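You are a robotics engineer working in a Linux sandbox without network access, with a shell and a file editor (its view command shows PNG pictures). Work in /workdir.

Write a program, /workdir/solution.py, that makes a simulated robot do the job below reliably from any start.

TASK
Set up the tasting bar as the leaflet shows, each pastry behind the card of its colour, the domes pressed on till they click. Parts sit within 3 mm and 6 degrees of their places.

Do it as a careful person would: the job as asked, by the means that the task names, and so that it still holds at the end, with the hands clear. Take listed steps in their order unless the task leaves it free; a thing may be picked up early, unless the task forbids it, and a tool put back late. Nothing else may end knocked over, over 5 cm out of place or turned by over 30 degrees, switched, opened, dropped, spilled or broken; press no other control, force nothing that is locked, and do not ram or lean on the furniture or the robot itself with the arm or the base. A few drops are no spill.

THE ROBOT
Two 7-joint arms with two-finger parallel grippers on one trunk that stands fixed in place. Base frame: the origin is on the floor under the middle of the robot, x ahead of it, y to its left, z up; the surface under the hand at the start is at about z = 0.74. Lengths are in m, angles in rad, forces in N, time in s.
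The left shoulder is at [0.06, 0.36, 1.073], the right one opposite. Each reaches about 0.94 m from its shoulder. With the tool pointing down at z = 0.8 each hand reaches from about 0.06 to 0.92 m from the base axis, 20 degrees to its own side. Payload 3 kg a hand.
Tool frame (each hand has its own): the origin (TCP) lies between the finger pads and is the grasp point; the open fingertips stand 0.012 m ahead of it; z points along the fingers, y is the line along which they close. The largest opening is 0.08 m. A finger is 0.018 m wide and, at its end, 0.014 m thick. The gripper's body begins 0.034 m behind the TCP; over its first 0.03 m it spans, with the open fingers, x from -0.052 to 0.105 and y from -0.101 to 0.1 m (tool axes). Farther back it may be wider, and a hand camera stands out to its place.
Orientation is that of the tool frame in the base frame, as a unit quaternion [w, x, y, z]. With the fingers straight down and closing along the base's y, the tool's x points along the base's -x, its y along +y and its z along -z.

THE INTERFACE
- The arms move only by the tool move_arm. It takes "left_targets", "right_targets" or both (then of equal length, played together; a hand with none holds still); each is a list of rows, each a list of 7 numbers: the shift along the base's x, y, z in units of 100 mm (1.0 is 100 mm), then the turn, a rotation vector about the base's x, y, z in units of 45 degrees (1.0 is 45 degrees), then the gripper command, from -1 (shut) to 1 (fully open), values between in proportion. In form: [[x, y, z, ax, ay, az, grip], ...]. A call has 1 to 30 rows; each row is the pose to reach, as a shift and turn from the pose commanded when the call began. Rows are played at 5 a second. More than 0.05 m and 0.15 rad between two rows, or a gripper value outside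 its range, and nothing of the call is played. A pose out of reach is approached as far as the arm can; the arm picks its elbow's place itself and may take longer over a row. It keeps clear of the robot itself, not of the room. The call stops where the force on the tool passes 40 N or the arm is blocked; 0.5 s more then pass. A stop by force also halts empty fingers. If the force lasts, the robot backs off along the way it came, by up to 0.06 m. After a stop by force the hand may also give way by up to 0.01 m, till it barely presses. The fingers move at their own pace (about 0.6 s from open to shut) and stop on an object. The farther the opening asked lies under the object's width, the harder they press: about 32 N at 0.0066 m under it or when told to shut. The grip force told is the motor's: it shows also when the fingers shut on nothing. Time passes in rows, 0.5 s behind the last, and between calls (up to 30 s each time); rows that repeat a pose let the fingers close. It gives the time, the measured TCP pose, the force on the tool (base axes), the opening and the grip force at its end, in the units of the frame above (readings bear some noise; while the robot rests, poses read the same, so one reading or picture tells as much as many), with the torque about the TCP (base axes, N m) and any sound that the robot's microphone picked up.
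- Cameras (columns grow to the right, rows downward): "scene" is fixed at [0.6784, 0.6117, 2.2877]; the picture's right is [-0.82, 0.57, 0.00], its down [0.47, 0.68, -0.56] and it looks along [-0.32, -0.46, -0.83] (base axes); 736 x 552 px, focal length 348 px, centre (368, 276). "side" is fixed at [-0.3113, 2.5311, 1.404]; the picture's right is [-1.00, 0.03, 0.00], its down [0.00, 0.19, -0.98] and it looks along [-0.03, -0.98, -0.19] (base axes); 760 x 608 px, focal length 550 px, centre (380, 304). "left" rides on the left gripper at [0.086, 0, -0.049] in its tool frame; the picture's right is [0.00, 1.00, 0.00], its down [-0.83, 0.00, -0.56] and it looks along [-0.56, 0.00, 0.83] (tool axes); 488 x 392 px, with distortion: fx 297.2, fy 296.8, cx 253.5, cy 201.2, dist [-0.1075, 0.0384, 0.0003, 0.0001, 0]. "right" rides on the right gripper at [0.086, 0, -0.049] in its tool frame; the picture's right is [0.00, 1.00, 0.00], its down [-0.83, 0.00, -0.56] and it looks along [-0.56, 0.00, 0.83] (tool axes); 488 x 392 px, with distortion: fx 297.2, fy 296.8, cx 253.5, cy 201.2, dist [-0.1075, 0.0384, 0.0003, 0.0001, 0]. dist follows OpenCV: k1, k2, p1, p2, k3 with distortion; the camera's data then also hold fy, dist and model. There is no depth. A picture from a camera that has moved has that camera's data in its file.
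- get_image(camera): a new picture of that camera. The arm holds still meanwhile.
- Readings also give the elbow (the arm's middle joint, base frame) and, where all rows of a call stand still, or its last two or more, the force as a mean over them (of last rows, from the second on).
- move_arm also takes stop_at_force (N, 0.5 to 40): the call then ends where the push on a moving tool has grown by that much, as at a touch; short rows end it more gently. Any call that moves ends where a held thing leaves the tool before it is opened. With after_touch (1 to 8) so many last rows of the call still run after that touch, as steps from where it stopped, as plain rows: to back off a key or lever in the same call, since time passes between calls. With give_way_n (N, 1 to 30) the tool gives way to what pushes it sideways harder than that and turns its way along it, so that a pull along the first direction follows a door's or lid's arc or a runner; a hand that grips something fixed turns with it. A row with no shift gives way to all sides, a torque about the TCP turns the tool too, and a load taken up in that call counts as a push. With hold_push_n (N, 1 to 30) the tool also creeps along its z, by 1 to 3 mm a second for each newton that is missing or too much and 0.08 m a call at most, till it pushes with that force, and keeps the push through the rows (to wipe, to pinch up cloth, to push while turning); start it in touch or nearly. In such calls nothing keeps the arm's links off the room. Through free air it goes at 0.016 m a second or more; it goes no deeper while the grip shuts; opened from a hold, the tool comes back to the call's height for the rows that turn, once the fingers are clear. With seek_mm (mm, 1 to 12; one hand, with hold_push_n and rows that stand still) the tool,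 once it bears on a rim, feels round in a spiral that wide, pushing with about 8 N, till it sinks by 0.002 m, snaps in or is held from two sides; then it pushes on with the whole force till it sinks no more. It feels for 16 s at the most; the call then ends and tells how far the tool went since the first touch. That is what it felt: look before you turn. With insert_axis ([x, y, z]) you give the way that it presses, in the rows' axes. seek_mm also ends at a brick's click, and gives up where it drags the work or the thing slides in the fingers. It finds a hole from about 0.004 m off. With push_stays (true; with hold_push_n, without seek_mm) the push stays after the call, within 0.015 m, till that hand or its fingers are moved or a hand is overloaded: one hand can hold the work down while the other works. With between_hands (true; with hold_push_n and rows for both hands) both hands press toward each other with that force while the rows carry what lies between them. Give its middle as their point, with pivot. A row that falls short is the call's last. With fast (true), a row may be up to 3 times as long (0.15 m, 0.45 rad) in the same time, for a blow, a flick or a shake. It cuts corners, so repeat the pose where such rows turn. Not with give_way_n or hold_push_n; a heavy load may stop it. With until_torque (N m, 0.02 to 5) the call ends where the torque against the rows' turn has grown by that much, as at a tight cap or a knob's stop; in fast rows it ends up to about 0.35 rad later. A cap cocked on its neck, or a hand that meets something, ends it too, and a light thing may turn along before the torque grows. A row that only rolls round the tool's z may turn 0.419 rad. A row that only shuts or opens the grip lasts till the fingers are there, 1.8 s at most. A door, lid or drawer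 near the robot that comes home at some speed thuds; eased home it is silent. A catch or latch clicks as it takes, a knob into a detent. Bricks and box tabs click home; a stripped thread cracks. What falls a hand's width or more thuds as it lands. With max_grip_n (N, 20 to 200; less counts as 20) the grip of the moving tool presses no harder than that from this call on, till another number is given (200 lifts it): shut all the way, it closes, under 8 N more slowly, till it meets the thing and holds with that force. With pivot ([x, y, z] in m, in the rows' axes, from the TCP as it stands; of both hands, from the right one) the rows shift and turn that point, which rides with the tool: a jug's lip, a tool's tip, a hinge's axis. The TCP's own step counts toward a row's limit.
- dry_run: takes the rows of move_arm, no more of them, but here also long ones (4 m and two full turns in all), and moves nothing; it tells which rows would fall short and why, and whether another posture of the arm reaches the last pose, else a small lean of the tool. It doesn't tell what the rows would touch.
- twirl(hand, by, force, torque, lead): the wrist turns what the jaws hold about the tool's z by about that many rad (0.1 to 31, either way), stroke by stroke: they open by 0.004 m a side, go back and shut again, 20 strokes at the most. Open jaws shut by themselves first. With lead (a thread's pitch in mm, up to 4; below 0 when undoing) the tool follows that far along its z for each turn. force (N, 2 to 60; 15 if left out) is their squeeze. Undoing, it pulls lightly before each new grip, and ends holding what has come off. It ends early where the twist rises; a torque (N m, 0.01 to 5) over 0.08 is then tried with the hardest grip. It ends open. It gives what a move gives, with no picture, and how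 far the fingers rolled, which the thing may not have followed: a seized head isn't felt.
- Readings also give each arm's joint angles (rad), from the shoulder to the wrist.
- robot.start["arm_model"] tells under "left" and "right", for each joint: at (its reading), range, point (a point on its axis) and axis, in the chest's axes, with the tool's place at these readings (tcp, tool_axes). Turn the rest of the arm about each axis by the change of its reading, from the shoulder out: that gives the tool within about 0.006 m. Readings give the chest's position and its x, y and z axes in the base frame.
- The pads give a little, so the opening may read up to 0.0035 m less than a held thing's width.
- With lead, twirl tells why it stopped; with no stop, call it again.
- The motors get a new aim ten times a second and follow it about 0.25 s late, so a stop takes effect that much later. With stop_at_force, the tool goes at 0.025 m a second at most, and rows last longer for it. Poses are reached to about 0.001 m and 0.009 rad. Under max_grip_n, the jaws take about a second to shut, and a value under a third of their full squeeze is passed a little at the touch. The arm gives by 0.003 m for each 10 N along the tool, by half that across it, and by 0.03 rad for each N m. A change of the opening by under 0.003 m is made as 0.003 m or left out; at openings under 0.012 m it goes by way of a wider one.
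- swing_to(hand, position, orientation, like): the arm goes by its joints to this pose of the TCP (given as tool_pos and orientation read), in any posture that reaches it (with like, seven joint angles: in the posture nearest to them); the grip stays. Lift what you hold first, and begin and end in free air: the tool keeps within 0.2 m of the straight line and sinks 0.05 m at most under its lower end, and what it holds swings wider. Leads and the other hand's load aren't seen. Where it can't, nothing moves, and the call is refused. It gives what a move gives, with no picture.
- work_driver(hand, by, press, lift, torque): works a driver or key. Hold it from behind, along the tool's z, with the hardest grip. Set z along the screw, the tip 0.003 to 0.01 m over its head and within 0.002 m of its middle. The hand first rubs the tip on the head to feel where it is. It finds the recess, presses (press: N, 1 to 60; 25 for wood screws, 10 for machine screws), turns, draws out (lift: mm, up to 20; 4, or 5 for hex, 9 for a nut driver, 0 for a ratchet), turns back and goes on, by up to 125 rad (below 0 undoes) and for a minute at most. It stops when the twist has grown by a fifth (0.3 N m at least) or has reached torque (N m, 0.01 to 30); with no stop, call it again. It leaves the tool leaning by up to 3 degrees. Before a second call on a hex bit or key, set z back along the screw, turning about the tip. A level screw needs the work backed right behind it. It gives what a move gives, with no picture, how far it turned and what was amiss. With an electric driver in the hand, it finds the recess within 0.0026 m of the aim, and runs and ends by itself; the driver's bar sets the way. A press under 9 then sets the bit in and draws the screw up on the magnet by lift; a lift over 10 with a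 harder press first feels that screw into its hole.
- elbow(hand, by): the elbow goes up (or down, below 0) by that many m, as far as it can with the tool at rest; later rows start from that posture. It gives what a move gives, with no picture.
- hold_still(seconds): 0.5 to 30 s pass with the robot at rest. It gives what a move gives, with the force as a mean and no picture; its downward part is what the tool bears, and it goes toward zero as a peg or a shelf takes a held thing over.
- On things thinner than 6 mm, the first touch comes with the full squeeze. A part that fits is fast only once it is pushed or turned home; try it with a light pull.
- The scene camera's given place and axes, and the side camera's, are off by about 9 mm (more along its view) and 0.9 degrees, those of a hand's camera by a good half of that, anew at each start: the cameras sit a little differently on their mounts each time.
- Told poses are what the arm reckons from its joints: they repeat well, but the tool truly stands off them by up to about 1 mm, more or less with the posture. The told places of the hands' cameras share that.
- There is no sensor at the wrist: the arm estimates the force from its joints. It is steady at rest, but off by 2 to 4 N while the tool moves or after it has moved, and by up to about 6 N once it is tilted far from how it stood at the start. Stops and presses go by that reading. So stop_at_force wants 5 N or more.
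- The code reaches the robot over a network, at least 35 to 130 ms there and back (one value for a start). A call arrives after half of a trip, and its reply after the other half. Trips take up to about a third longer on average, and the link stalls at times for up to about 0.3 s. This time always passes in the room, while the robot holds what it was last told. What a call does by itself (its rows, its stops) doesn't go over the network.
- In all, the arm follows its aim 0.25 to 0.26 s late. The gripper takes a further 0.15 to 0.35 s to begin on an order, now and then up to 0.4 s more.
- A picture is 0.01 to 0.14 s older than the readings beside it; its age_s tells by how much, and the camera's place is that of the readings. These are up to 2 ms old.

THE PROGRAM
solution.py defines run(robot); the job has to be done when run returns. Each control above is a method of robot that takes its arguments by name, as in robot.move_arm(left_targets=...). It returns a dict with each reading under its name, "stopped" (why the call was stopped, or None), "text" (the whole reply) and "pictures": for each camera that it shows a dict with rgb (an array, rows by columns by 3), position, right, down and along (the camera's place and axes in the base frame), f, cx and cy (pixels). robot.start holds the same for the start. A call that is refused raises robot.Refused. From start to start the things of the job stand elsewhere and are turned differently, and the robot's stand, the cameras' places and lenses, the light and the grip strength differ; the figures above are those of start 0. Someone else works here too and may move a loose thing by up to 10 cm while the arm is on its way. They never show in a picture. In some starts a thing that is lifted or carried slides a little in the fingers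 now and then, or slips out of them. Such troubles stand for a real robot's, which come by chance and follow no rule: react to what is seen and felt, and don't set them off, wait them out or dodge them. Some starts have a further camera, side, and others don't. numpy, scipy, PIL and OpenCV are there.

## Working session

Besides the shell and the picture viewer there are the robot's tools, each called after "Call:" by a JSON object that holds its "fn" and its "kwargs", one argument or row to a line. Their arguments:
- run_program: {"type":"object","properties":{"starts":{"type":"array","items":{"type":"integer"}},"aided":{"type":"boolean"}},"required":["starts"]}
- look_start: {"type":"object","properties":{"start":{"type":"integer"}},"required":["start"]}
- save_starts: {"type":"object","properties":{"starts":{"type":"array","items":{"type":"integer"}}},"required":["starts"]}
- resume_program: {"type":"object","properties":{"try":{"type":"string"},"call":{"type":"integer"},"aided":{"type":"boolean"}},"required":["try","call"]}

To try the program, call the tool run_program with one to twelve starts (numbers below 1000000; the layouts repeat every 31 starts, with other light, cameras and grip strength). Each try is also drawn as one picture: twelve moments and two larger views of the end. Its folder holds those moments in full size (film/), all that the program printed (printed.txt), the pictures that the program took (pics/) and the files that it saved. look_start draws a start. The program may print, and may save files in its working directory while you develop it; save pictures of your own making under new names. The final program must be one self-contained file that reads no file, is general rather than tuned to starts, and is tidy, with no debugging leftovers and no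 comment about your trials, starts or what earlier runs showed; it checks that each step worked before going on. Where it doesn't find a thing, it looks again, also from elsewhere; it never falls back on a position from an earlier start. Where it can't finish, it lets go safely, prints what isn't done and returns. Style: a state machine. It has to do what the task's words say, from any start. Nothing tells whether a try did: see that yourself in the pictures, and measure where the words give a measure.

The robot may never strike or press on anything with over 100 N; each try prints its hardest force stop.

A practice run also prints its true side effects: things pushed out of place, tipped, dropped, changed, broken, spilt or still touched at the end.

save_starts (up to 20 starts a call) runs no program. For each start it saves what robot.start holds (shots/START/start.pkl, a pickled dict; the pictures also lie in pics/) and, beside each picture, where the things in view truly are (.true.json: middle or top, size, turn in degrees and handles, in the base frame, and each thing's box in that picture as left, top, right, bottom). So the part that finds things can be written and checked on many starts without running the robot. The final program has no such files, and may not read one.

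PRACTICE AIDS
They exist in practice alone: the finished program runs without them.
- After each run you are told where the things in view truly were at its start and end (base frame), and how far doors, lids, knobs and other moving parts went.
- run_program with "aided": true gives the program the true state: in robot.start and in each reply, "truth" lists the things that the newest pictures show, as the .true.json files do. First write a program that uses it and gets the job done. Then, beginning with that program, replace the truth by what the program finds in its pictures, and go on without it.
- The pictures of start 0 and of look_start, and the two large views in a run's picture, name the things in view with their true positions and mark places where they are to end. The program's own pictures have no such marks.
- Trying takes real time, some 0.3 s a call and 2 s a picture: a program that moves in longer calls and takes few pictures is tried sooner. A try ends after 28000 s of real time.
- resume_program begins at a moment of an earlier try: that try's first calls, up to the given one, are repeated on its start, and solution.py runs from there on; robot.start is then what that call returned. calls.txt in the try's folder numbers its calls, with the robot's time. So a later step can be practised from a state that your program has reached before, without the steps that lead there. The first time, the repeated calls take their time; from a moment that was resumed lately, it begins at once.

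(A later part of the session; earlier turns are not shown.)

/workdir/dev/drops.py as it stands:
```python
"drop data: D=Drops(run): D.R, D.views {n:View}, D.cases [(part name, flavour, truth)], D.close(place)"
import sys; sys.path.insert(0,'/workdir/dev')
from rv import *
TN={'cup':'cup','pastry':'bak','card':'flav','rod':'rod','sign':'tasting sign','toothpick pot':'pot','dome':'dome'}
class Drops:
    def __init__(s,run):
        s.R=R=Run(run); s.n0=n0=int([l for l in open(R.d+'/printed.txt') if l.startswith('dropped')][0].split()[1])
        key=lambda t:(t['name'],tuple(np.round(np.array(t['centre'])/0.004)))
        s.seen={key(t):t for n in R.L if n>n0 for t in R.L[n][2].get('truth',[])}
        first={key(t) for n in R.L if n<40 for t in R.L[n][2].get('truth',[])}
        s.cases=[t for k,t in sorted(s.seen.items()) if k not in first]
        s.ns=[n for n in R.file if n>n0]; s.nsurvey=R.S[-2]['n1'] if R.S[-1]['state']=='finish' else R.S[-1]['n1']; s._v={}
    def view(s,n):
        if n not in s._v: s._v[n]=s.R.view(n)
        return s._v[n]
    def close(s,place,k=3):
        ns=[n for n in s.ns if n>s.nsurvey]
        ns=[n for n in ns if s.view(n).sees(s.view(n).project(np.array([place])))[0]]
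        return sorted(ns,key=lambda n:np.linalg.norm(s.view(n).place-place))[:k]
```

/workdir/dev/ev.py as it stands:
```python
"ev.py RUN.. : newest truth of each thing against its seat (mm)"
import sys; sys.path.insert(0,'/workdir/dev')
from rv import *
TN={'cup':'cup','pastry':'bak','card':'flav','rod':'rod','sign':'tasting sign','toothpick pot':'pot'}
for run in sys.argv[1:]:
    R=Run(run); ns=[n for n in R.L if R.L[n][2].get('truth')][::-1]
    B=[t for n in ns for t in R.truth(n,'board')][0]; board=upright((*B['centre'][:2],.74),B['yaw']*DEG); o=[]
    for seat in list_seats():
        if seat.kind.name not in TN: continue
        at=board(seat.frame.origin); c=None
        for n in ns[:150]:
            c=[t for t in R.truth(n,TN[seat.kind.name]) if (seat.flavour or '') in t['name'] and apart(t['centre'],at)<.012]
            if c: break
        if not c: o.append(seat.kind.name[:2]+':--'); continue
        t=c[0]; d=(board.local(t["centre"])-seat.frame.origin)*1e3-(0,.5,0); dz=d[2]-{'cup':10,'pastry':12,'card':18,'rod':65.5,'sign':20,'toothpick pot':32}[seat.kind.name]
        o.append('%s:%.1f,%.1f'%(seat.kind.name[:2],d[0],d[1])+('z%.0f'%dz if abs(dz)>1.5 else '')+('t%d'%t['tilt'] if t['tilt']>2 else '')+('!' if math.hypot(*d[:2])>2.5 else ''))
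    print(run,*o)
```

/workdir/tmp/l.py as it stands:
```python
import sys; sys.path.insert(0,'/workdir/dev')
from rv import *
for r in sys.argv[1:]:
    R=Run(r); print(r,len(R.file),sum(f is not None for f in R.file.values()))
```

Call:
{"fn": "run_program", "kwargs": {
  "starts": [310,311,312,313,314,315,316,317,318,319,320,321],
  "aided": true
}}

```text
start 310: the program ran to its end; ended at 881 s after 620 calls; force stops 0; side effects: none; picture: runs/054_start310/film.png
truly, at the start (base frame, m): tasting board middle [0.648, 0.053, 0.755], turned -90.0 degrees; sample cup middle [0.699, 0.501, 0.75], turned 54.0 degrees; green bakpia pastry middle [0.82, 0.29, 0.756], turned 91.0 degrees; green flavour card middle [0.804, -0.166, 0.768], turned -97.0 degrees; sample cup middle [0.567, 0.457, 0.75], turned -9.0 degrees; yellow bakpia pastry middle [0.818, 0.41, 0.756], turned 91.0 degrees; yellow flavour card middle [0.784, -0.325, 0.768], turned -97.0 degrees; sample cup middle [0.622, 0.37, 0.75], turned 118.0 degrees; purple bakpia pastry middle [0.821, 0.23, 0.756], turned 91.0 degrees; purple flavour card middle [0.814, -0.087, 0.768], turned -97.0 degrees; sample cup middle [0.417, 0.438, 0.75], turned 79.0 degrees; brown bakpia pastry middle [0.819, 0.35, 0.756], turned 91.0 degrees; brown flavour card middle [0.794, -0.245, 0.768], turned -97.0 degrees; sign rod middle [0.776, 0.083, 0.813], turned 82.0 degrees; sign rod middle [0.766, 0.013, 0.813], turned 82.0 degrees; tasting sign middle [0.442, 0.218, 0.762], turned -84.0 degrees
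truly, at the end (base frame, m): tasting board middle [0.649, 0.053, 0.755], turned -90.0 degrees; sample cup middle [0.649, 0.042, 0.772], turned 54.0 degrees; green bakpia pastry middle [0.649, 0.198, 0.779], turned 88.0 degrees; green flavour card middle [0.595, 0.197, 0.776], turned -90.0 degrees; sample cup middle [0.649, 0.12, 0.772], turned -10.0 degrees; yellow bakpia pastry middle [0.65, 0.121, 0.779], turned 88.0 degrees; yellow flavour card middle [0.595, 0.12, 0.776], turned -90.0 degrees; sample cup middle [0.649, 0.198, 0.772], turned 119.0 degrees; purple bakpia pastry middle [0.649, 0.041, 0.779], turned 87.0 degrees; purple flavour card middle [0.596, 0.041, 0.776], turned -90.0 degrees; sample cup middle [0.649, -0.036, 0.772], turned 79.0 degrees; brown bakpia pastry middle [0.649, -0.036, 0.779], turned 80.0 degrees; brown flavour card middle [0.597, -0.036, 0.776], turned -90.0 degrees; sign rod middle [0.703, 0.153, 0.82], turned 81.0 degrees; sign rod middle [0.704, -0.047, 0.819], turned 81.0 degrees; tasting sign middle [0.703, 0.052, 0.893], turned -90.0 degrees

start 311: the program ran to its end; ended at 1153 s after 762 calls; force stops 0; side effects: none; picture: runs/054_start311/film.png
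truly, at the start (base frame, m): tasting board middle [0.62, 0.05, 0.755], turned -90.0 degrees; sample cup middle [0.475, 0.196, 0.75], turned -74.0 degrees; green bakpia pastry middle [0.885, 0.172, 0.756], turned 91.0 degrees; green flavour card middle [0.786, -0.136, 0.768], turned -87.0 degrees; sample cup middle [0.622, 0.478, 0.75], turned 165.0 degrees; yellow bakpia pastry middle [0.883, 0.292, 0.756], turned 91.0 degrees; yellow flavour card middle [0.794, -0.296, 0.768], turned -87.0 degrees; sample cup middle [0.465, 0.433, 0.75], turned -16.0 degrees; purple bakpia pastry middle [0.886, 0.112, 0.756], turned 91.0 degrees; purple flavour card middle [0.782, -0.056, 0.768], turned -87.0 degrees; sample cup middle [0.473, 0.3, 0.75], turned 94.0 degrees; brown bakpia pastry middle [0.884, 0.232, 0.756], turned 91.0 degrees; brown flavour card middle [0.79, -0.216, 0.768], turned -87.0 degrees; sign rod middle [0.788, 0.164, 0.813], turned 80.0 degrees; sign rod middle [0.775, 0.095, 0.813], turned 80.0 degrees; tasting sign middle [0.387, 0.033, 0.762], turned 148.0 degrees
truly, at the end (base frame, m): tasting board middle [0.62, 0.05, 0.755], turned -90.0 degrees; sample cup middle [0.621, 0.118, 0.772], turned -73.0 degrees; green bakpia pastry middle [0.621, 0.197, 0.779], turned 50.0 degrees; green flavour card middle [0.568, 0.195, 0.776], turned -90.0 degrees; sample cup middle [0.621, 0.196, 0.772], turned 164.0 degrees; yellow bakpia pastry middle [0.621, 0.117, 0.779], turned 90.0 degrees; yellow flavour card middle [0.568, 0.117, 0.776], turned 91.0 degrees; sample cup middle [0.621, -0.039, 0.772], turned -16.0 degrees; purple bakpia pastry middle [0.621, 0.037, 0.779], turned 92.0 degrees; purple flavour card middle [0.568, 0.039, 0.776],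 turned -90.0 degrees; sample cup middle [0.621, 0.039, 0.772], turned 94.0 degrees; brown bakpia pastry middle [0.621, -0.039, 0.779], turned 70.0 degrees; brown flavour card middle [0.568, -0.039, 0.776], turned -90.0 degrees; sign rod middle [0.675, -0.05, 0.819], turned 79.0 degrees; sign rod middle [0.675, 0.15, 0.819], turned 79.0 degrees; tasting sign middle [0.675, 0.049, 0.892], turned -90.0 degrees
yellow card: slipped out

start 312: the program ran to its end; ended at 975 s after 664 calls; force stops 0; side effects: none; picture: runs/054_start312/film.png
truly, at the start (base frame, m): tasting board middle [0.621, -0.016, 0.755], turned -90.0 degrees; sample cup middle [0.466, 0.227, 0.75], turned 11.0 degrees; green bakpia pastry middle [0.823, 0.225, 0.756], turned 91.0 degrees; green flavour card middle [0.788, -0.225, 0.768], turned -89.0 degrees; sample cup middle [0.632, 0.279, 0.75], turned -129.0 degrees; yellow bakpia pastry middle [0.822, 0.345, 0.756], turned 91.0 degrees; yellow flavour card middle [0.79, -0.385, 0.768], turned -89.0 degrees; sample cup middle [0.617, 0.451, 0.75], turned 38.0 degrees; purple bakpia pastry middle [0.824, 0.165, 0.756], turned 91.0 degrees; purple flavour card middle [0.786, -0.145, 0.768], turned -89.0 degrees; sample cup middle [0.425, 0.348, 0.75], turned -85.0 degrees; brown bakpia pastry middle [0.822, 0.285, 0.756], turned 91.0 degrees; brown flavour card middle [0.789, -0.305, 0.768], turned -89.0 degrees; sign rod middle [0.78, 0.048, 0.813], turned 84.0 degrees; sign rod middle [0.772, -0.021, 0.813], turned 84.0 degrees; tasting sign middle [0.508, 0.05, 0.762], turned -96.0 degrees
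truly, at the end (base frame, m): tasting board middle [0.621, -0.016, 0.755], turned -90.0 degrees; sample cup middle [0.621, 0.052, 0.772], turned 12.0 degrees; green bakpia pastry middle [0.622, 0.129, 0.779], turned 90.0 degrees; green flavour card middle [0.569, 0.128, 0.776], turned -90.0 degrees; sample cup middle [0.622, 0.129, 0.772], turned -129.0 degrees; yellow bakpia pastry middle [0.624, 0.051, 0.779], turned 90.0 degrees; yellow flavour card middle [0.569, 0.05, 0.776], turned -89.0 degrees; sample cup middle [0.622, -0.027, 0.772], turned 37.0 degrees; purple bakpia pastry middle [0.622, -0.027, 0.779], turned 90.0 degrees; purple flavour card middle [0.57, -0.027, 0.776], turned -90.0 degrees; sample cup middle [0.621, -0.104, 0.772], turned -84.0 degrees; brown bakpia pastry middle [0.621, -0.104, 0.779], turned 90.0 degrees; brown flavour card middle [0.57, -0.106, 0.776], turned -90.0 degrees; sign rod middle [0.676, 0.084, 0.819], turned 83.0 degrees; sign rod middle [0.676, -0.116, 0.82], turned 85.0 degrees; tasting sign middle [0.676, -0.017, 0.893], turned -90.0 degrees
sign: slipped out

start 313: the program ran to its end; ended at 1046 s after 730 calls; force stops 0; side effects: none; picture: runs/054_start313/film.png
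truly, at the start (base frame, m): tasting board middle [0.605, 0.022, 0.755], turned -88.0 degrees; sample cup middle [0.499, 0.336, 0.75], turned -16.0 degrees; green bakpia pastry middle [0.742, 0.191, 0.756], turned 88.0 degrees; green flavour card middle [0.78, -0.24, 0.768], turned -90.0 degrees; sample cup middle [0.44, 0.2, 0.75], turned 10.0 degrees; yellow bakpia pastry middle [0.745, 0.311, 0.756], turned 88.0 degrees; yellow flavour card middle [0.78, -0.4, 0.768], turned -90.0 degrees; sample cup middle [0.603, 0.303, 0.75], turned -41.0 degrees; purple bakpia pastry middle [0.74, 0.131, 0.756], turned 88.0 degrees; purple flavour card middle [0.78, -0.16, 0.768], turned -90.0 degrees; sample cup middle [0.884, 0.066, 0.75], turned 119.0 degrees; brown bakpia pastry middle [0.744, 0.251, 0.756], turned 88.0 degrees; brown flavour card middle [0.78, -0.32, 0.768], turned -90.0 degrees; sign rod middle [0.755, 0.042, 0.813], turned 104.0 degrees; sign rod middle [0.772, -0.026, 0.813], turned 104.0 degrees; tasting sign middle [0.404, -0.014, 0.762], turned -81.0 degrees
truly, at the end (base frame, m): tasting board middle [0.605, 0.022, 0.755], turned -88.0 degrees; sample cup middle [0.606, 0.012, 0.772], turned -14.0 degrees; green bakpia pastry middle [0.599, 0.168, 0.779], turned 91.0 degrees; green flavour card middle [0.548, 0.165, 0.776], turned -88.0 degrees; sample cup middle [0.602, 0.09, 0.772], turned 12.0 degrees; yellow bakpia pastry middle [0.603, 0.09, 0.779], turned 92.0 degrees; yellow flavour card middle [0.55, 0.086, 0.776], turned -88.0 degrees; sample cup middle [0.599, 0.168, 0.772], turned -40.0 degrees; purple bakpia pastry middle [0.607, 0.011, 0.779], turned 91.0 degrees; purple flavour card middle [0.555, 0.009, 0.776], turned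 -88.0 degrees; sample cup middle [0.609, -0.067, 0.772], turned 118.0 degrees; brown bakpia pastry middle [0.61, -0.066, 0.779], turned 100.0 degrees; brown flavour card middle [0.557, -0.069, 0.776], turned -87.0 degrees; sign rod middle [0.656, 0.125, 0.82], turned 105.0 degrees; sign rod middle [0.664, -0.075, 0.82], turned 105.0 degrees; tasting sign middle [0.66, 0.025, 0.893], turned -88.0 degrees
cup: not where it was
brown pastry: slipped out

start 314: the program ran to its end; ended at 998 s after 672 calls; force stops 0; side effects: none; picture: runs/054_start314/film.png
truly, at the start (base frame, m): tasting board middle [0.613, 0.045, 0.755], turned 94.0 degrees; sample cup middle [0.568, 0.444, 0.75], turned -27.0 degrees; green bakpia pastry middle [0.846, 0.261, 0.756], turned 91.0 degrees; green flavour card middle [0.783, -0.147, 0.768], turned -89.0 degrees; sample cup middle [0.564, 0.337, 0.75], turned -149.0 degrees; yellow bakpia pastry middle [0.844, 0.381, 0.756], turned 91.0 degrees; yellow flavour card middle [0.786, -0.307, 0.768], turned -89.0 degrees; sample cup middle [0.455, 0.267, 0.75], turned 38.0 degrees; purple bakpia pastry middle [0.847, 0.201, 0.756], turned 91.0 degrees; purple flavour card middle [0.782, -0.067, 0.768], turned -89.0 degrees; sample cup middle [0.731, 0.408, 0.75], turned -145.0 degrees; brown bakpia pastry middle [0.845, 0.321, 0.756], turned 91.0 degrees; brown flavour card middle [0.784, -0.227, 0.768], turned -89.0 degrees; sign rod middle [0.759, 0.108, 0.813], turned 108.0 degrees; sign rod middle [0.781, 0.041, 0.813], turned 108.0 degrees; tasting sign middle [0.489, -0.071, 0.762], turned -92.0 degrees
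truly, at the end (base frame, m): tasting board middle [0.613, 0.045, 0.755], turned 94.0 degrees; sample cup middle [0.623, -0.099, 0.772], turned -24.0 degrees; green bakpia pastry middle [0.623, -0.098, 0.779], turned 94.0 degrees; green flavour card middle [0.675, -0.096, 0.776], turned 94.0 degrees; sample cup middle [0.607, 0.135, 0.772], turned -145.0 degrees; yellow bakpia pastry middle [0.617, -0.022, 0.779], turned 95.0 degrees; yellow flavour card middle [0.669, -0.018, 0.776], turned 94.0 degrees; sample cup middle [0.618, -0.021, 0.772], turned 42.0 degrees; purple bakpia pastry middle [0.612, 0.057, 0.779], turned 94.0 degrees; purple flavour card middle [0.663, 0.059, 0.776], turned 94.0 degrees; sample cup middle [0.613, 0.056, 0.772], turned -143.0 degrees; brown bakpia pastry middle [0.608, 0.136, 0.779], turned 93.0 degrees; brown flavour card middle [0.658, 0.138, 0.776], turned 94.0 degrees; sign rod middle [0.565, -0.058, 0.82], turned 111.0 degrees; sign rod middle [0.552, 0.141, 0.82], turned 113.0 degrees; tasting sign middle [0.558, 0.041, 0.893], turned -86.0 degrees

start 315: the program ran to its end; ended at 1101 s after 763 calls; force stops 0; side effects: none; picture: runs/054_start315/film.png
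truly, at the start (base frame, m): tasting board middle [0.62, 0.053, 0.755], turned -93.0 degrees; sample cup middle [0.529, 0.377, 0.75], turned 37.0 degrees; green bakpia pastry middle [0.893, 0.156, 0.756], turned 104.0 degrees; green flavour card middle [0.767, -0.149, 0.768], turned -86.0 degrees; sample cup middle [0.406, 0.356, 0.75], turned 112.0 degrees; yellow bakpia pastry middle [0.864, 0.273, 0.756], turned 104.0 degrees; yellow flavour card middle [0.777, -0.308, 0.768], turned -86.0 degrees; sample cup middle [0.44, 0.143, 0.75], turned -149.0 degrees; purple bakpia pastry middle [0.908, 0.098, 0.756], turned 104.0 degrees; purple flavour card middle [0.761, -0.069, 0.768], turned -86.0 degrees; sample cup middle [0.657, 0.338, 0.75], turned 154.0 degrees; brown bakpia pastry middle [0.879, 0.215, 0.756], turned 104.0 degrees; brown flavour card middle [0.772, -0.229, 0.768], turned -86.0 degrees; sign rod middle [0.753, 0.156, 0.813], turned 83.0 degrees; sign rod middle [0.744, 0.087, 0.813], turned 83.0 degrees; tasting sign middle [0.359, 0.267, 0.762], turned 169.0 degrees
truly, at the end (base frame, m): tasting board middle [0.62, 0.053, 0.755], turned -93.0 degrees; sample cup middle [0.623, 0.12, 0.772], turned 34.0 degrees; green bakpia pastry middle [0.627, 0.2, 0.779], turned 161.0 degrees; green flavour card middle [0.574, 0.201, 0.776], turned -93.0 degrees; sample cup middle [0.616, -0.035, 0.772], turned 109.0 degrees; yellow bakpia pastry middle [0.624, 0.119, 0.779], turned 102.0 degrees; yellow flavour card middle [0.572, 0.122, 0.776], turned -93.0 degrees; sample cup middle [0.62, 0.043, 0.772], turned -153.0 degrees; purple bakpia pastry middle [0.621, 0.044, 0.779], turned 151.0 degrees; purple flavour card middle [0.566, 0.045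, 0.776], turned -92.0 degrees; sample cup middle [0.626, 0.199, 0.772], turned 151.0 degrees; brown bakpia pastry middle [0.616, -0.036, 0.779], turned 142.0 degrees; brown flavour card middle [0.564, -0.033, 0.776], turned -93.0 degrees; sign rod middle [0.679, 0.151, 0.82], turned 39.0 degrees; sign rod middle [0.67, -0.049, 0.82], turned 79.0 degrees; tasting sign middle [0.675, 0.052, 0.893], turned -93.0 degrees
rod: slipped out

start 316: the program ran to its end; ended at 1392 s after 953 calls; force stops 0; side effects: none; picture: runs/054_start316/film.png
truly, at the start (base frame, m): tasting board middle [0.628, -0.043, 0.755], turned -92.0 degrees; sample cup middle [0.726, 0.394, 0.75], turned -100.0 degrees; green bakpia pastry middle [0.827, 0.157, 0.756], turned 87.0 degrees; green flavour card middle [0.747, -0.228, 0.768], turned -90.0 degrees; sample cup middle [0.47, 0.304, 0.75], turned -62.0 degrees; yellow bakpia pastry middle [0.832, 0.277, 0.756], turned 87.0 degrees; yellow flavour card middle [0.746, -0.388, 0.768], turned -90.0 degrees; sample cup middle [0.383, 0.029, 0.75], turned 58.0 degrees; purple bakpia pastry middle [0.824, 0.097, 0.756], turned 87.0 degrees; purple flavour card middle [0.747, -0.148, 0.768], turned -90.0 degrees; sample cup middle [0.657, 0.298, 0.75], turned 149.0 degrees; brown bakpia pastry middle [0.83, 0.217, 0.756], turned 87.0 degrees; brown flavour card middle [0.746, -0.308, 0.768], turned -90.0 degrees; sign rod middle [0.769, 0.013, 0.813], turned 90.0 degrees; sign rod middle [0.77, -0.057, 0.813], turned 90.0 degrees; tasting sign middle [0.379, -0.085, 0.762], turned -155.0 degrees
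truly, at the end (base frame, m): tasting board middle [0.628, -0.043, 0.755], turned -92.0 degrees; sample cup middle [0.634, 0.102, 0.772], turned -101.0 degrees; green bakpia pastry middle [0.635, 0.102, 0.779], turned 85.0 degrees; green flavour card middle [0.581, 0.104, 0.776], turned -92.0 degrees; sample cup middle [0.626, -0.133, 0.772], turned -57.0 degrees; yellow bakpia pastry middle [0.63, 0.024, 0.779], turned 85.0 degrees; yellow flavour card middle [0.578, 0.025, 0.776], turned -92.0 degrees; sample cup middle [0.63, 0.025, 0.772], turned 55.0 degrees; purple bakpia pastry middle [0.629, -0.055, 0.779], turned 85.0 degrees; purple flavour card middle [0.576, -0.052, 0.776], turned -92.0 degrees; sample cup middle [0.627, -0.054, 0.772], turned 145.0 degrees; brown bakpia pastry middle [0.625, -0.132, 0.779], turned 84.0 degrees; brown flavour card middle [0.573, -0.13, 0.776], turned -92.0 degrees; sign rod middle [0.68, -0.145, 0.82], turned 88.0 degrees; sign rod middle [0.686, 0.055, 0.82], turned -35.0 degrees; tasting sign middle [0.683, -0.044, 0.893], turned -92.0 degrees
cup: slipped out
dome: slipped out
rod: is not in its place

start 317: the program ran to its end; ended at 1106 s after 776 calls; force stops 0; side effects: none; picture: runs/054_start317/film.png
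truly, at the start (base frame, m): tasting board middle [0.633, 0.053, 0.755], turned -89.0 degrees; sample cup middle [0.357, 0.306, 0.75], turned 158.0 degrees; green bakpia pastry middle [0.836, 0.261, 0.756], turned 63.0 degrees; green flavour card middle [0.771, -0.126, 0.768], turned -87.0 degrees; sample cup middle [0.584, 0.373, 0.75], turned 119.0 degrees; yellow bakpia pastry middle [0.891, 0.367, 0.756], turned 63.0 degrees; yellow flavour card middle [0.779, -0.286, 0.768], turned -87.0 degrees; sample cup middle [0.45, 0.043, 0.75], turned 164.0 degrees; purple bakpia pastry middle [0.809, 0.207, 0.756], turned 63.0 degrees; purple flavour card middle [0.767, -0.046, 0.768], turned -87.0 degrees; sample cup middle [0.404, 0.216, 0.75], turned 26.0 degrees; brown bakpia pastry middle [0.863, 0.314, 0.756], turned 63.0 degrees; brown flavour card middle [0.775, -0.206, 0.768], turned -87.0 degrees; sign rod middle [0.748, 0.11, 0.813], turned 95.0 degrees; sign rod middle [0.754, 0.04, 0.813], turned 95.0 degrees; tasting sign middle [0.515, 0.016, 0.762], turned -91.0 degrees
truly, at the end (base frame, m): tasting board middle [0.633, 0.053, 0.755], turned -89.0 degrees; sample cup middle [0.634, -0.036, 0.772], turned 156.0 degrees; green bakpia pastry middle [0.631, 0.197, 0.779], turned 64.0 degrees; green flavour card middle [0.579, 0.197, 0.776], turned -89.0 degrees; sample cup middle [0.631, 0.197, 0.772], turned 120.0 degrees; yellow bakpia pastry middle [0.632, 0.12, 0.779], turned 93.0 degrees; yellow flavour card middle [0.579, 0.118, 0.776], turned -89.0 degrees; sample cup middle [0.634, 0.042, 0.772], turned 165.0 degrees; purple bakpia pastry middle [0.633, 0.042, 0.779], turned 64.0 degrees; purple flavour card middle [0.58, 0.04, 0.776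], turned -89.0 degrees; sample cup middle [0.632, 0.12, 0.772], turned 26.0 degrees; brown bakpia pastry middle [0.634, -0.036, 0.779], turned 63.0 degrees; brown flavour card middle [0.584, -0.038, 0.776], turned -89.0 degrees; sign rod middle [0.685, 0.154, 0.82], turned 97.0 degrees; sign rod middle [0.69, -0.047, 0.82], turned 98.0 degrees; tasting sign middle [0.687, 0.054, 0.893], turned -89.0 degrees
cup: not between the fingers
toothpick pot: not between the fingers

start 318: the program ran to its end; ended at 1461 s after 1091 calls; force stops 0; side effects: none; picture: runs/054_start318/film.png
truly, at the start (base frame, m): tasting board middle [0.647, -0.11, 0.755], turned -90.0 degrees; sample cup middle [0.536, 0.234, 0.75], turned 65.0 degrees; green bakpia pastry middle [0.775, 0.11, 0.756], turned 90.0 degrees; green flavour card middle [0.783, -0.314, 0.768], turned -89.0 degrees; sample cup middle [0.865, 0.294, 0.75], turned -150.0 degrees; yellow bakpia pastry middle [0.775, 0.23, 0.756], turned 90.0 degrees; yellow flavour card middle [0.786, -0.473, 0.768], turned -89.0 degrees; sample cup middle [0.668, 0.223, 0.75], turned -11.0 degrees; purple bakpia pastry middle [0.775, 0.05, 0.756], turned 90.0 degrees; purple flavour card middle [0.782, -0.234, 0.768], turned -89.0 degrees; sample cup middle [0.58, 0.139, 0.75], turned -84.0 degrees; brown bakpia pastry middle [0.775, 0.17, 0.756], turned 90.0 degrees; brown flavour card middle [0.785, -0.394, 0.768], turned -89.0 degrees; sign rod middle [0.771, -0.057, 0.813], turned 101.0 degrees; sign rod middle [0.784, -0.126, 0.813], turned 101.0 degrees; tasting sign middle [0.395, -0.257, 0.762], turned -77.0 degrees
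truly, at the end (base frame, m): tasting board middle [0.648, -0.11, 0.755], turned -90.0 degrees; sample cup middle [0.648, -0.12, 0.772], turned 63.0 degrees; green bakpia pastry middle [0.648, 0.034, 0.779], turned 94.0 degrees; green flavour card middle [0.597, 0.036, 0.776], turned -90.0 degrees; sample cup middle [0.647, -0.199, 0.772], turned 172.0 degrees; yellow bakpia pastry middle [0.648, -0.043, 0.779], turned 94.0 degrees; yellow flavour card middle [0.595, -0.043, 0.776], turned -90.0 degrees; sample cup middle [0.648, -0.044, 0.772], turned -12.0 degrees; purple bakpia pastry middle [0.649, -0.121, 0.779], turned 93.0 degrees; purple flavour card middle [0.595, -0.121, 0.776], turned -90.0 degrees; sample cup middle [0.647, 0.035, 0.772], turned -83.0 degrees; brown bakpia pastry middle [0.646, -0.199, 0.779], turned 92.0 degrees; brown flavour card middle [0.595, -0.199, 0.776], turned -90.0 degrees; sign rod middle [0.703, -0.009, 0.82], turned 100.0 degrees; sign rod middle [0.702, -0.21, 0.82], turned 97.0 degrees; tasting sign middle [0.702, -0.109, 0.893], turned -90.0 degrees
cup: not between the fingers
cup: does not go in
cup: the board is not where it was

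start 319: the program ran to its end; ended at 1072 s after 735 calls; force stops 0; side effects: none; picture: runs/054_start319/film.png
truly, at the start (base frame, m): tasting board middle [0.628, -0.104, 0.755], turned -88.0 degrees; sample cup middle [0.92, 0.233, 0.75], turned -145.0 degrees; green bakpia pastry middle [0.766, 0.098, 0.756], turned 87.0 degrees; green flavour card middle [0.778, -0.294, 0.768], turned -88.0 degrees; sample cup middle [0.445, 0.041, 0.75], turned -89.0 degrees; yellow bakpia pastry middle [0.771, 0.218, 0.756], turned 87.0 degrees; yellow flavour card middle [0.784, -0.454, 0.768], turned -88.0 degrees; sample cup middle [0.665, 0.203, 0.75], turned -72.0 degrees; purple bakpia pastry middle [0.763, 0.038, 0.756], turned 87.0 degrees; purple flavour card middle [0.776, -0.214, 0.768], turned -88.0 degrees; sample cup middle [0.536, 0.26, 0.75], turned 30.0 degrees; brown bakpia pastry middle [0.769, 0.158, 0.756], turned 87.0 degrees; brown flavour card middle [0.781, -0.374, 0.768], turned -88.0 degrees; sign rod middle [0.757, -0.057, 0.813], turned 108.0 degrees; sign rod middle [0.779, -0.124, 0.813], turned 108.0 degrees; tasting sign middle [0.438, -0.133, 0.762], turned 90.0 degrees
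truly, at the end (base frame, m): tasting board middle [0.628, -0.104, 0.755], turned -88.0 degrees; sample cup middle [0.632, -0.192, 0.772], turned -143.0 degrees; green bakpia pastry middle [0.626, 0.04, 0.779], turned 89.0 degrees; green flavour card middle [0.573, 0.039, 0.776], turned -88.0 degrees; sample cup middle [0.624, 0.041, 0.772], turned -84.0 degrees; yellow bakpia pastry middle [0.628, -0.037, 0.779], turned 89.0 degrees; yellow flavour card middle [0.574, -0.038, 0.776], turned -88.0 degrees; sample cup middle [0.627, -0.037, 0.772], turned -72.0 degrees; purple bakpia pastry middle [0.629, -0.115, 0.779], turned 89.0 degrees; purple flavour card middle [0.577, -0.117, 0.776], turned -88.0 degrees; sample cup middle [0.629, -0.115, 0.772], turned 31.0 degrees; brown bakpia pastry middle [0.631, -0.192, 0.779], turned 89.0 degrees; brown flavour card middle [0.579, -0.195, 0.776], turned -88.0 degrees; sign rod middle [0.68, -0.002, 0.819], turned 112.0 degrees; sign rod middle [0.686, -0.202, 0.82], turned 112.0 degrees; tasting sign middle [0.683, -0.101, 0.893], turned 92.0 degrees
dome: has not clicked

start 320: the program ran to its end; ended at 812 s after 593 calls; force stops 0; side effects: none; picture: runs/054_start320/film.png
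truly, at the start (base frame, m): tasting board middle [0.574, -0.008, 0.755], turned -97.0 degrees; sample cup middle [0.811, 0.459, 0.75], turned 5.0 degrees; green bakpia pastry middle [0.749, 0.207, 0.756], turned 91.0 degrees; green flavour card middle [0.722, -0.158, 0.768], turned -89.0 degrees; sample cup middle [0.874, 0.236, 0.75], turned 154.0 degrees; yellow bakpia pastry middle [0.746, 0.327, 0.756], turned 91.0 degrees; yellow flavour card middle [0.723, -0.318, 0.768], turned -89.0 degrees; sample cup middle [0.482, 0.357, 0.75], turned -43.0 degrees; purple bakpia pastry middle [0.75, 0.147, 0.756], turned 91.0 degrees; purple flavour card middle [0.721, -0.078, 0.768], turned -89.0 degrees; sample cup middle [0.63, 0.419, 0.75], turned -102.0 degrees; brown bakpia pastry middle [0.747, 0.267, 0.756], turned 91.0 degrees; brown flavour card middle [0.722, -0.238, 0.768], turned -89.0 degrees; sign rod middle [0.78, 0.055, 0.813], turned 90.0 degrees; sign rod middle [0.78, -0.015, 0.813], turned 90.0 degrees; tasting sign middle [0.363, 0.01, 0.762], turned -109.0 degrees
truly, at the end (base frame, m): tasting board middle [0.574, -0.007, 0.755], turned -97.0 degrees; sample cup middle [0.573, -0.019, 0.772], turned 8.0 degrees; green bakpia pastry middle [0.591, 0.135, 0.779], turned 93.0 degrees; green flavour card middle [0.539, 0.143, 0.776], turned -97.0 degrees; sample cup middle [0.563, -0.096, 0.772], turned 157.0 degrees; yellow bakpia pastry middle [0.583, 0.061, 0.779], turned 93.0 degrees; yellow flavour card middle [0.53, 0.065, 0.776], turned -97.0 degrees; sample cup middle [0.582, 0.06, 0.772], turned -39.0 degrees; purple bakpia pastry middle [0.573, -0.019, 0.779], turned 85.0 degrees; purple flavour card middle [0.521, -0.013, 0.776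], turned -96.0 degrees; sample cup middle [0.591, 0.137, 0.772], turned -100.0 degrees; brown bakpia pastry middle [0.563, -0.097, 0.779], turned 99.0 degrees; brown flavour card middle [0.512, -0.09, 0.776], turned -97.0 degrees; sign rod middle [0.617, -0.113, 0.82], turned 93.0 degrees; sign rod middle [0.64, 0.085, 0.819], turned 94.0 degrees; tasting sign middle [0.628, -0.015, 0.893], turned -97.0 degrees

start 321: the program ran to its end; ended at 850 s after 617 calls; force stops 0; side effects: none; picture: runs/054_start321/film.png
truly, at the start (base frame, m): tasting board middle [0.615, -0.011, 0.755], turned -93.0 degrees; sample cup middle [0.471, 0.046, 0.75], turned -81.0 degrees; green bakpia pastry middle [0.823, 0.156, 0.756], turned 88.0 degrees; green flavour card middle [0.78, -0.24, 0.768], turned -90.0 degrees; sample cup middle [0.608, 0.359, 0.75], turned 68.0 degrees; yellow bakpia pastry middle [0.827, 0.276, 0.756], turned 88.0 degrees; yellow flavour card middle [0.78, -0.4, 0.768], turned -90.0 degrees; sample cup middle [0.495, 0.305, 0.75], turned 127.0 degrees; purple bakpia pastry middle [0.821, 0.096, 0.756], turned 88.0 degrees; purple flavour card middle [0.78, -0.16, 0.768], turned -90.0 degrees; sample cup middle [0.756, 0.36, 0.75], turned -86.0 degrees; brown bakpia pastry middle [0.825, 0.216, 0.756], turned 88.0 degrees; brown flavour card middle [0.78, -0.32, 0.768], turned -90.0 degrees; sign rod middle [0.79, -0.004, 0.813], turned 89.0 degrees; sign rod middle [0.789, -0.074, 0.813], turned 89.0 degrees; tasting sign middle [0.349, -0.143, 0.762], turned -70.0 degrees
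truly, at the end (base frame, m): tasting board middle [0.615, -0.011, 0.755], turned -93.0 degrees; sample cup middle [0.619, 0.055, 0.772], turned -82.0 degrees; green bakpia pastry middle [0.624, 0.135, 0.779], turned 83.0 degrees; green flavour card middle [0.572, 0.136, 0.776], turned -93.0 degrees; sample cup middle [0.623, 0.134, 0.772], turned 64.0 degrees; yellow bakpia pastry middle [0.619, 0.055, 0.779], turned 83.0 degrees; yellow flavour card middle [0.568, 0.058, 0.776], turned -93.0 degrees; sample cup middle [0.612, -0.101, 0.772], turned 124.0 degrees; purple bakpia pastry middle [0.616, -0.023, 0.779], turned 83.0 degrees; purple flavour card middle [0.564, -0.02, 0.776], turned -93.0 degrees; sample cup middle [0.616, -0.022, 0.772], turned -89.0 degrees; brown bakpia pastry middle [0.612, -0.1, 0.779], turned 82.0 degrees; brown flavour card middle [0.56, -0.098, 0.776], turned -93.0 degrees; sign rod middle [0.675, 0.086, 0.82], turned 85.0 degrees; sign rod middle [0.665, -0.114, 0.82], turned 86.0 degrees; tasting sign middle [0.67, -0.013, 0.893], turned -93.0 degrees
```

```bash
cd /workdir; R=$(ls runs | grep ^054); python3 tmp/l.py $R >/dev/null 2>&1; python3 dev/ev.py $R 2>&1 | cut -c1-220; head -3 tmp/pe.py tmp/pd.py tmp/pg.py | cut -c1-200; python3 tmp/pe.py $R 2>&1 | tail -15 | cut -c1-220
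```

```text
054_start310 cu:-0.0,0.0 cu:0.0,0.0 cu:-0.0,-0.0 cu:0.0,-0.0 pa:-0.0,0.0 pa:-1.0,1.0 pa:1.0,-0.0 pa:0.0,-0.0 ca:1.0,-2.0 ca:0.0,-2.0t5 ca:1.0,-1.0 ca:0.0,-0.0 to:1.0,-1.0 ro:0.0,-1.0 ro:0.0,-0.0 si:1.0,-1.0z3
054_start311 cu:-1.0,1.0 cu:-1.0,1.0 cu:0.0,1.0 cu:0.0,1.0 pa:-2.0,1.0 pa:0.0,1.0 pa:2.0,1.0 pa:0.0,1.0 ca:-0.0,-0.0 ca:0.0,-0.0 ca:0.0,-0.0 ca:0.0,-0.0 to:0.0,-1.0 ro:0.0,0.0 ro:0.0,0.0 si:1.0,0.0z2
054_start312 cu:-0.0,1.0 cu:-1.0,0.0 cu:0.0,1.0 cu:-1.0,-0.0 pa:-0.0,1.0 pa:0.0,3.0! pa:0.0,1.0 pa:-1.0,-0.0 ca:1.0,-0.0 ca:1.0,-0.0 ca:-0.0,1.0t3 ca:1.0,1.0 to:-0.0,-0.0 ro:0.0,0.0 ro:0.0,0.0 si:1.0,0.0z3
054_start313 cu:-1.1,-0.9 cu:-1.1,-0.6 cu:-1.0,0.7 cu:0.1,0.9 pa:-1.1,-0.9 pa:-1.0,0.4 pa:0.1,1.6 pa:-0.9,1.9 ca:0.1,0.0t5 ca:1.1,-0.7 ca:0.2,1.6t4 ca:0.3,0.9 to:0.1,1.2 ro:-1.2,-0.4 ro:-1.0,0.6 si:-1.1,0.1z3
054_start314 cu:0.7,0.1 cu:0.8,-0.4 cu:-0.0,-0.8 cu:1.2,-0.3 pa:1.7,-0.0 pa:-0.1,0.7 pa:1.0,0.2 pa:2.1,-1.4! ca:0.0,-0.0 ca:0.2,0.5 ca:-0.5,1.1t4 ca:0.6,0.6t3 to:0.4,-0.5 ro:0.6,0.1 ro:0.0,-0.8 si:-0.2,0.1z3
054_start315 cu:-1.1,-1.6 cu:-0.1,-0.5 cu:-1.0,0.5 cu:-0.9,0.6 pa:-2.2,-0.7 pa:0.9,0.5 pa:-2.1,1.5! pa:0.1,0.7 ca:-0.4,-1.7 ca:0.6,0.5t4 ca:-0.2,-1.5t3 ca:-0.2,0.6 to:-0.8,0.6 ro:-1.0,-1.2 ro:-0.8,0.3 si:-1.9,-0.0z3
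054_start316 cu:-0.1,0.9 cu:-1.0,-0.4 cu:0.0,-0.6 cu:1.0,1.1 pa:-0.2,1.9 pa:-0.0,-0.3 pa:1.0,1.4 pa:0.1,0.1 ca:-0.3,-0.1 ca:0.8,-0.3 ca:-0.2,0.3 ca:-0.1,0.1 to:0.1,-0.2 ro:0.0,-0.5 ro:0.1,0.5 si:-0.9,0.0z3
054_start317 cu:1.0,0.5 cu:-0.0,0.2 cu:0.0,0.8 cu:0.0,-0.6 pa:1.0,0.5 pa:-0.0,0.2 pa:-0.0,-0.2 pa:0.0,-0.6 ca:0.1,0.5t3 ca:1.1,-0.9 ca:1.1,-1.2t3 ca:1.1,1.4t5 to:-- ro:-0.1,-1.2 ro:1.0,0.2 si:-0.1,-1.0z3
054_start318 cu:-0.0,-1.0 cu:1.0,0.0 cu:-1.0,-0.0 cu:0.0,-1.0 pa:1.0,0.0 pa:0.0,0.0 pa:-0.0,1.0 pa:0.0,-2.0 ca:-1.0,1.0t5 ca:0.0,-1.0 ca:-0.0,-1.0t3 ca:0.0,-1.0t3 to:-1.0,-1.0 ro:-1.0,-0.0 ro:-0.0,-1.0 si:-1.0,-1.0z3
054_start319 cu:-0.1,1.1 cu:0.0,1.3 cu:0.0,0.6 cu:-0.9,0.9 pa:1.0,3.0! pa:0.0,2.3 pa:0.0,0.6 pa:-0.9,-0.1 ca:0.2,2.0t5 ca:-0.8,0.3 ca:0.2,0.6 ca:0.2,-0.1 to:-0.9,0.3 ro:-0.1,0.5 ro:-0.0,-0.5 si:-1.1,0.1z3
054_start320 cu:0.0,-0.7 cu:-0.5,-0.2 cu:1.0,0.5 cu:0.7,-0.1 pa:2.0,-0.4 pa:-1.6,0.6 pa:1.0,0.5 pa:1.7,0.1 ca:0.4,-1.0 ca:0.9,-0.4 ca:1.4,0.1 ca:0.9,0.6 to:0.2,0.1 ro:0.6,-0.7 ro:-0.0,0.6 si:1.4,-0.4z3
054_start321 cu:-0.2,0.4 cu:0.9,0.5 cu:-0.1,1.6 cu:1.0,1.7 pa:-1.3,1.3 pa:0.9,0.5 pa:0.9,1.6 pa:0.0,1.7 ca:0.5,1.4t4 ca:0.6,1.5t4 ca:0.7,1.5t5 ca:0.8,1.6t4 to:0.2,-0.4 ro:-0.0,-0.2 ro:0.2,0.3 si:-0.9,0.0z3
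==> tmp/pe.py <==
"mean true offsets in the board frame (truth centre, yaw by vision): cups after placing, at the end; pastries after placing, at the end"
import sys; sys.path.insert(0,'/workdir/dev')
from drops import *

==> tmp/pd.py <==
"pastry offset under the dome, by vision: before (aim view) and after (check view); to the board's nominal place"
import sys; sys.path.insert(0,'/workdir/dev')
from drops import *

==> tmp/pg.py <==
"dome phases: mean radial/tangential shift of tool, cup, pastry (truth) and force"
import sys; sys.path.insert(0,'/workdir/dev')
from drops import *
board truth in mine    12 [-0.07  0.25] [0.61 0.46] max [1.  1.1 1.2 1.2]
card end               48 [0.13 0.91] [0.59 0.83] max [2.1 2.3 2.4 2.4]
card placed            48 [0.13 0.92] [0.59 0.88] max [2.3 2.3 2.4 2.4]
cup end                48 [-0.17  1.05] [0.84 0.76] max [2.3 2.4 2.5 2.8]
cup placed             48 [0.23 0.97] [0.74 0.83] max [2.3 2.3 2.6 2.6]
pastry end             48 [0.02 1.41] [1.14 0.98] max [3.1 3.2 3.6 4.5]
pastry placed          48 [0.32 1.08] [1.08 0.9 ] max [2.8 2.9 3.4 3.6]
rod end                24 [-0.04  0.57] [0.62 0.57] max [1.5 1.5 1.6 1.7]
rod placed             24 [-0.04  0.57] [0.59 0.56] max [1.4 1.4 1.5 1.7]
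sign end               12 [-0.16  0.49] [0.98 0.45] max [1.2 1.3 1.4 2.3]
sign placed            12 [-0.16  0.49] [0.98 0.45] max [1.2 1.3 1.4 2.3]
toothpick pot end      7 [0.27 0.1 ] [0.51 0.49] max [0.7 0.8 0.9 1.1]
toothpick pot placed   5 [-0.37  0.41] [0.57 0.32] max [0.6 0.7 1.  1.3]
vision before, after, truth p-c (world) [ 0.6  -0.18  1.14  0.09  0.25 -0.18  1.09  0.93  0.88] [0.71 0.67 0.78 0.76 0.79 0.78 0.52 0.07 0.15]
```

```bash
cd /workdir; cat tmp/tb.py tmp/pd.py; grep -n "yellow_pastry\|dome" runs/054_start312/trace.txt | cut -c1-200 | head -60
```

```text
"tb.py RUN name a b : per call: tool, width, squeeze, truth"
import sys; sys.path.insert(0,'/workdir/dev')
from drops import *
R=Run(sys.argv[1]); name=sys.argv[2]; r=list(map(int,sys.argv[3:]))
for a,b in zip(r[::2],r[1::2]):
  for n in range(a,b+1):
    nm,kw,rep=R.L[n]
    if nm!='move_arm': continue
    h='left' if 'left_targets' in kw else 'right'; rd=R.rd[n]; tool=Frame(rd[h+'_tool_pos'],Rotation.from_quat(np.roll(rd[h+'_orientation'],-1)).as_matrix()); p=tool_pose(tool,0)
    t=sorted(R.truth(n,name),key=lambda t:np.linalg.norm(t['centre']-tool.origin))
    print(n,R.state(n)['state'][:3],len(kw[h+'_targets']),np.round(np.r_[p[:3]*1e3,p[3:5]/DEG]).astype(int).tolist(),'w%.1f F%.0f'%(rd[h+'_grip_width']*1e3,rd[h+'_grasp_force']),t and (np.round(tool.local(t[0]['centre'])*1e3).astype(int).tolist(),t[0]['centre'][2],t[0]['tilt']),(rep['stopped'] or '')[:60],rep.get('heard') or '')
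  print()
"pastry offset under the dome, by vision: before (aim view) and after (check view); to the board's nominal place"
import sys; sys.path.insert(0,'/workdir/dev')
from drops import *
P=Scene().parts; A=[]
for run in sys.argv[1:]:
    R=Run(run); o=[]
    for i,x in enumerate(R.S):
        if x['state']!='check' or x['part'] is None or P[x['part']].name!='dome' or x['next']!='CHOOSE': continue
        n=x['n1']; sc=R.scene(n,True); d=sc.parts[x['part']]
        if not d.seat or not R.file.get(n): continue
        p=next(q for q in sc.parts if q.seat in d.seat.needs)
        j=i
        while R.S[j]['state']!='carry': j-=1
        m=min(k for k in R.file if k>R.S[j]['n1']); res=[]
        for k in (m,n):
            v=R.view(k); b=sc.measure_board(v,sc.board,p.seat,d.solids(v.tool@Frame(*R.S[j]['held'])) if k==m else []).frame
            if k==n: v=v.without([Solid(b@d.seat.frame,(0,0),0.008,0.024,0.04)])
            fit=sc.measure(p,[v],b@p.seat.frame); res.append(((fit.frame.origin-b(p.seat.frame.origin))[:2]*1e3,fit.share))
        t=[t for k in range(n,n-30,-1) for t in R.truth(k,p.flavour+' bak')]; c=t and [c for k in range(n,n-30,-1) for c in R.truth(k,'cup') if apart(c['centre'],t[0]['centre'])<.01]
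        tr=np.round((np.array(t[0]['centre'])-c[0]['centre'])[:2]*1e3) if c else [np.nan]*2
        ins=sum(y['state']=='insert' for y in R.S[j:i])
        A.append(np.r_[res[0][0],res[1][0],tr,ins,res[0][1],res[1][1]])
        o.append('%s(%.1f,%.1f)>(%.1f,%.1f)%.1f t(%.0f,%.0f) i%d'%(p.flavour[0],*res[0][0],*res[1][0],res[1][1],*tr,ins) if np.hypot(*res[1][0])>1.8 else '')
    print(run,*o,flush=True)
A=np.array(A); np.save('/workdir/tmp/pd.npy',A)
print(len(A),'before',np.round(np.percentile(np.hypot(A[:,0],A[:,1]),[50,90,97,100]),1),'after',np.round(np.percentile(np.hypot(A[:,2],A[:,3]),[50,90,97,100]),1),'change',np.round(np.percentile(np.hypot(A[:,2]-A[:,0],A[:,3]-A[:,1]),[50,90,97,100]),1))
42:167 258 choose > APPROACH yellow_pastry l cost 5 yaw 40>40 pitch 0 Seat
43:167 264 approach > GRASP yellow_pastry l M(1.4,1.3 0.95 95)
44:171 275 grasp > CARRY yellow_pastry l M(0.7,0.6 0.88 88) H(0.0,0.0 p0.0 y0.0 0.45 34)
45:179 279 carry > AIM yellow_pastry l
46:181 283 aim > INSERT yellow_pastry l H(0.0,0.0 p0.0 y0.0 0.64 55) B(-1.0,0.2 0.86 87) H(0.0,0.0 p0.0 y0.0 0.44 33) B(-1.3,0.4 0.75 48)
47:185 287 insert > RELEASE yellow_pastry l
48:187 290 release > CHECK yellow_pastry l
49:189 290 check > CHOOSE yellow_pastry l B(-0.7,0.1 0.83 100) M(2.4,-0.3 0.99 77)
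66:236 357 choose > APPROACH dome r cost 1 yaw 0>0 pitch 0 Seat
67:236 369 approach > GRASP dome r M(0.1,0.0 1.00 40)
68:243 379 grasp > CARRY dome r M(-0.2,0.4 0.88 37) H(0.0,0.0 p0.0 y0.0 0.82 62)
69:250 382 carry > AIM dome r
70:252 386 aim > INSERT dome r H(0.0,0.0 p0.0 y0.0 0.36 27) B(-0.5,0.7 0.99 119) Rpa(-0.5,1.5 0.87 68) H(0.0,0.0 p0.0 y0.0 0.81 61) B(-0.4,1.3 0.99 101)
71:256 390 insert > PRESS dome r left19.8
72:259 399 press > RELEASE dome r
73:266 403 release > CHECK dome r
74:268 403 check > CHOOSE dome r B(-0.7,0.9 0.97 131) M(-0.5,1.0 1.00 40)
75:269 403 choose > APPROACH dome r cost 1 yaw 0>0 pitch 0 Seat
76:269 408 approach > GRASP dome r M(0.2,0.2 0.97 39)
77:273 417 grasp > CARRY dome r M(-0.8,0.0 0.95 40) H(0.0,0.0 p0.0 y0.0 0.67 52)
78:280 421 carry > AIM dome r
79:282 425 aim > INSERT dome r H(0.0,0.0 p0.0 y0.0 0.92 71) B(-0.6,1.3 0.96 126) Rpa(0.5,-0.6 0.96 75) H(0.0,0.0 p0.0 y0.0 0.95 73) B(-0.3,1.0 0.91 78)
80:286 430 insert > PRESS dome r left20.2
81:289 439 press > RELEASE dome r
82:297 443 release > CHECK dome r
83:299 443 check > CHOOSE dome r B(-0.5,1.0 0.98 137) M(0.2,0.3 1.00 40)
84:300 443 choose > APPROACH dome r cost 2 yaw 50>50 pitch 0 Seat
85:300 448 approach > GRASP dome r M(-0.1,-0.0 1.00 40)
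86:304 457 grasp > CARRY dome r M(-0.3,-0.3 0.76 32) H(0.0,0.0 p0.0 y0.0 0.67 51)
87:311 461 carry > AIM dome r
88:313 465 aim > INSERT dome r H(0.0,0.0 p0.0 y0.0 0.85 64) B(-0.6,0.1 0.93 100) Rpa(2.4,-0.4 1.00 76) H(0.0,0.0 p0.0 y0.0 0.72 55) B(-0.8,0.3 0.90 89)
89:317 470 insert > PRESS dome r left19.7
90:320 478 press > RELEASE dome r
91:327 482 release > CHECK dome r
92:329 482 check > CHOOSE dome r B(-0.6,0.4 0.94 125) M(0.2,0.2 1.00 40)
93:330 482 choose > APPROACH dome r cost 3 yaw 50>50 pitch 10 Seat
94:330 488 approach > GRASP dome r M(0.0,0.8 1.00 41)
95:334 498 grasp > CARRY dome r M(0.4,-0.0 0.85 35) H(0.0,0.0 p0.0 y0.0 0.82 59)
96:341 503 carry > AIM dome r
97:343 508 aim > INSERT dome r H(0.0,0.0 p0.0 y0.0 0.86 61) B(-0.4,0.7 0.85 84) Rpa(1.1,-0.1 1.00 77) H(0.0,0.0 p0.0 y0.0 0.73 52) B(-0.7,0.5 0.78 73)
98:347 513 insert > PRESS dome r left20.1
99:350 519 press > RELEASE dome r
100:355 522 release > CHECK dome r
101:357 522 check > CHOOSE dome r B(-0.8,0.5 0.88 105) M(0.7,-0.1 0.90 38)
```

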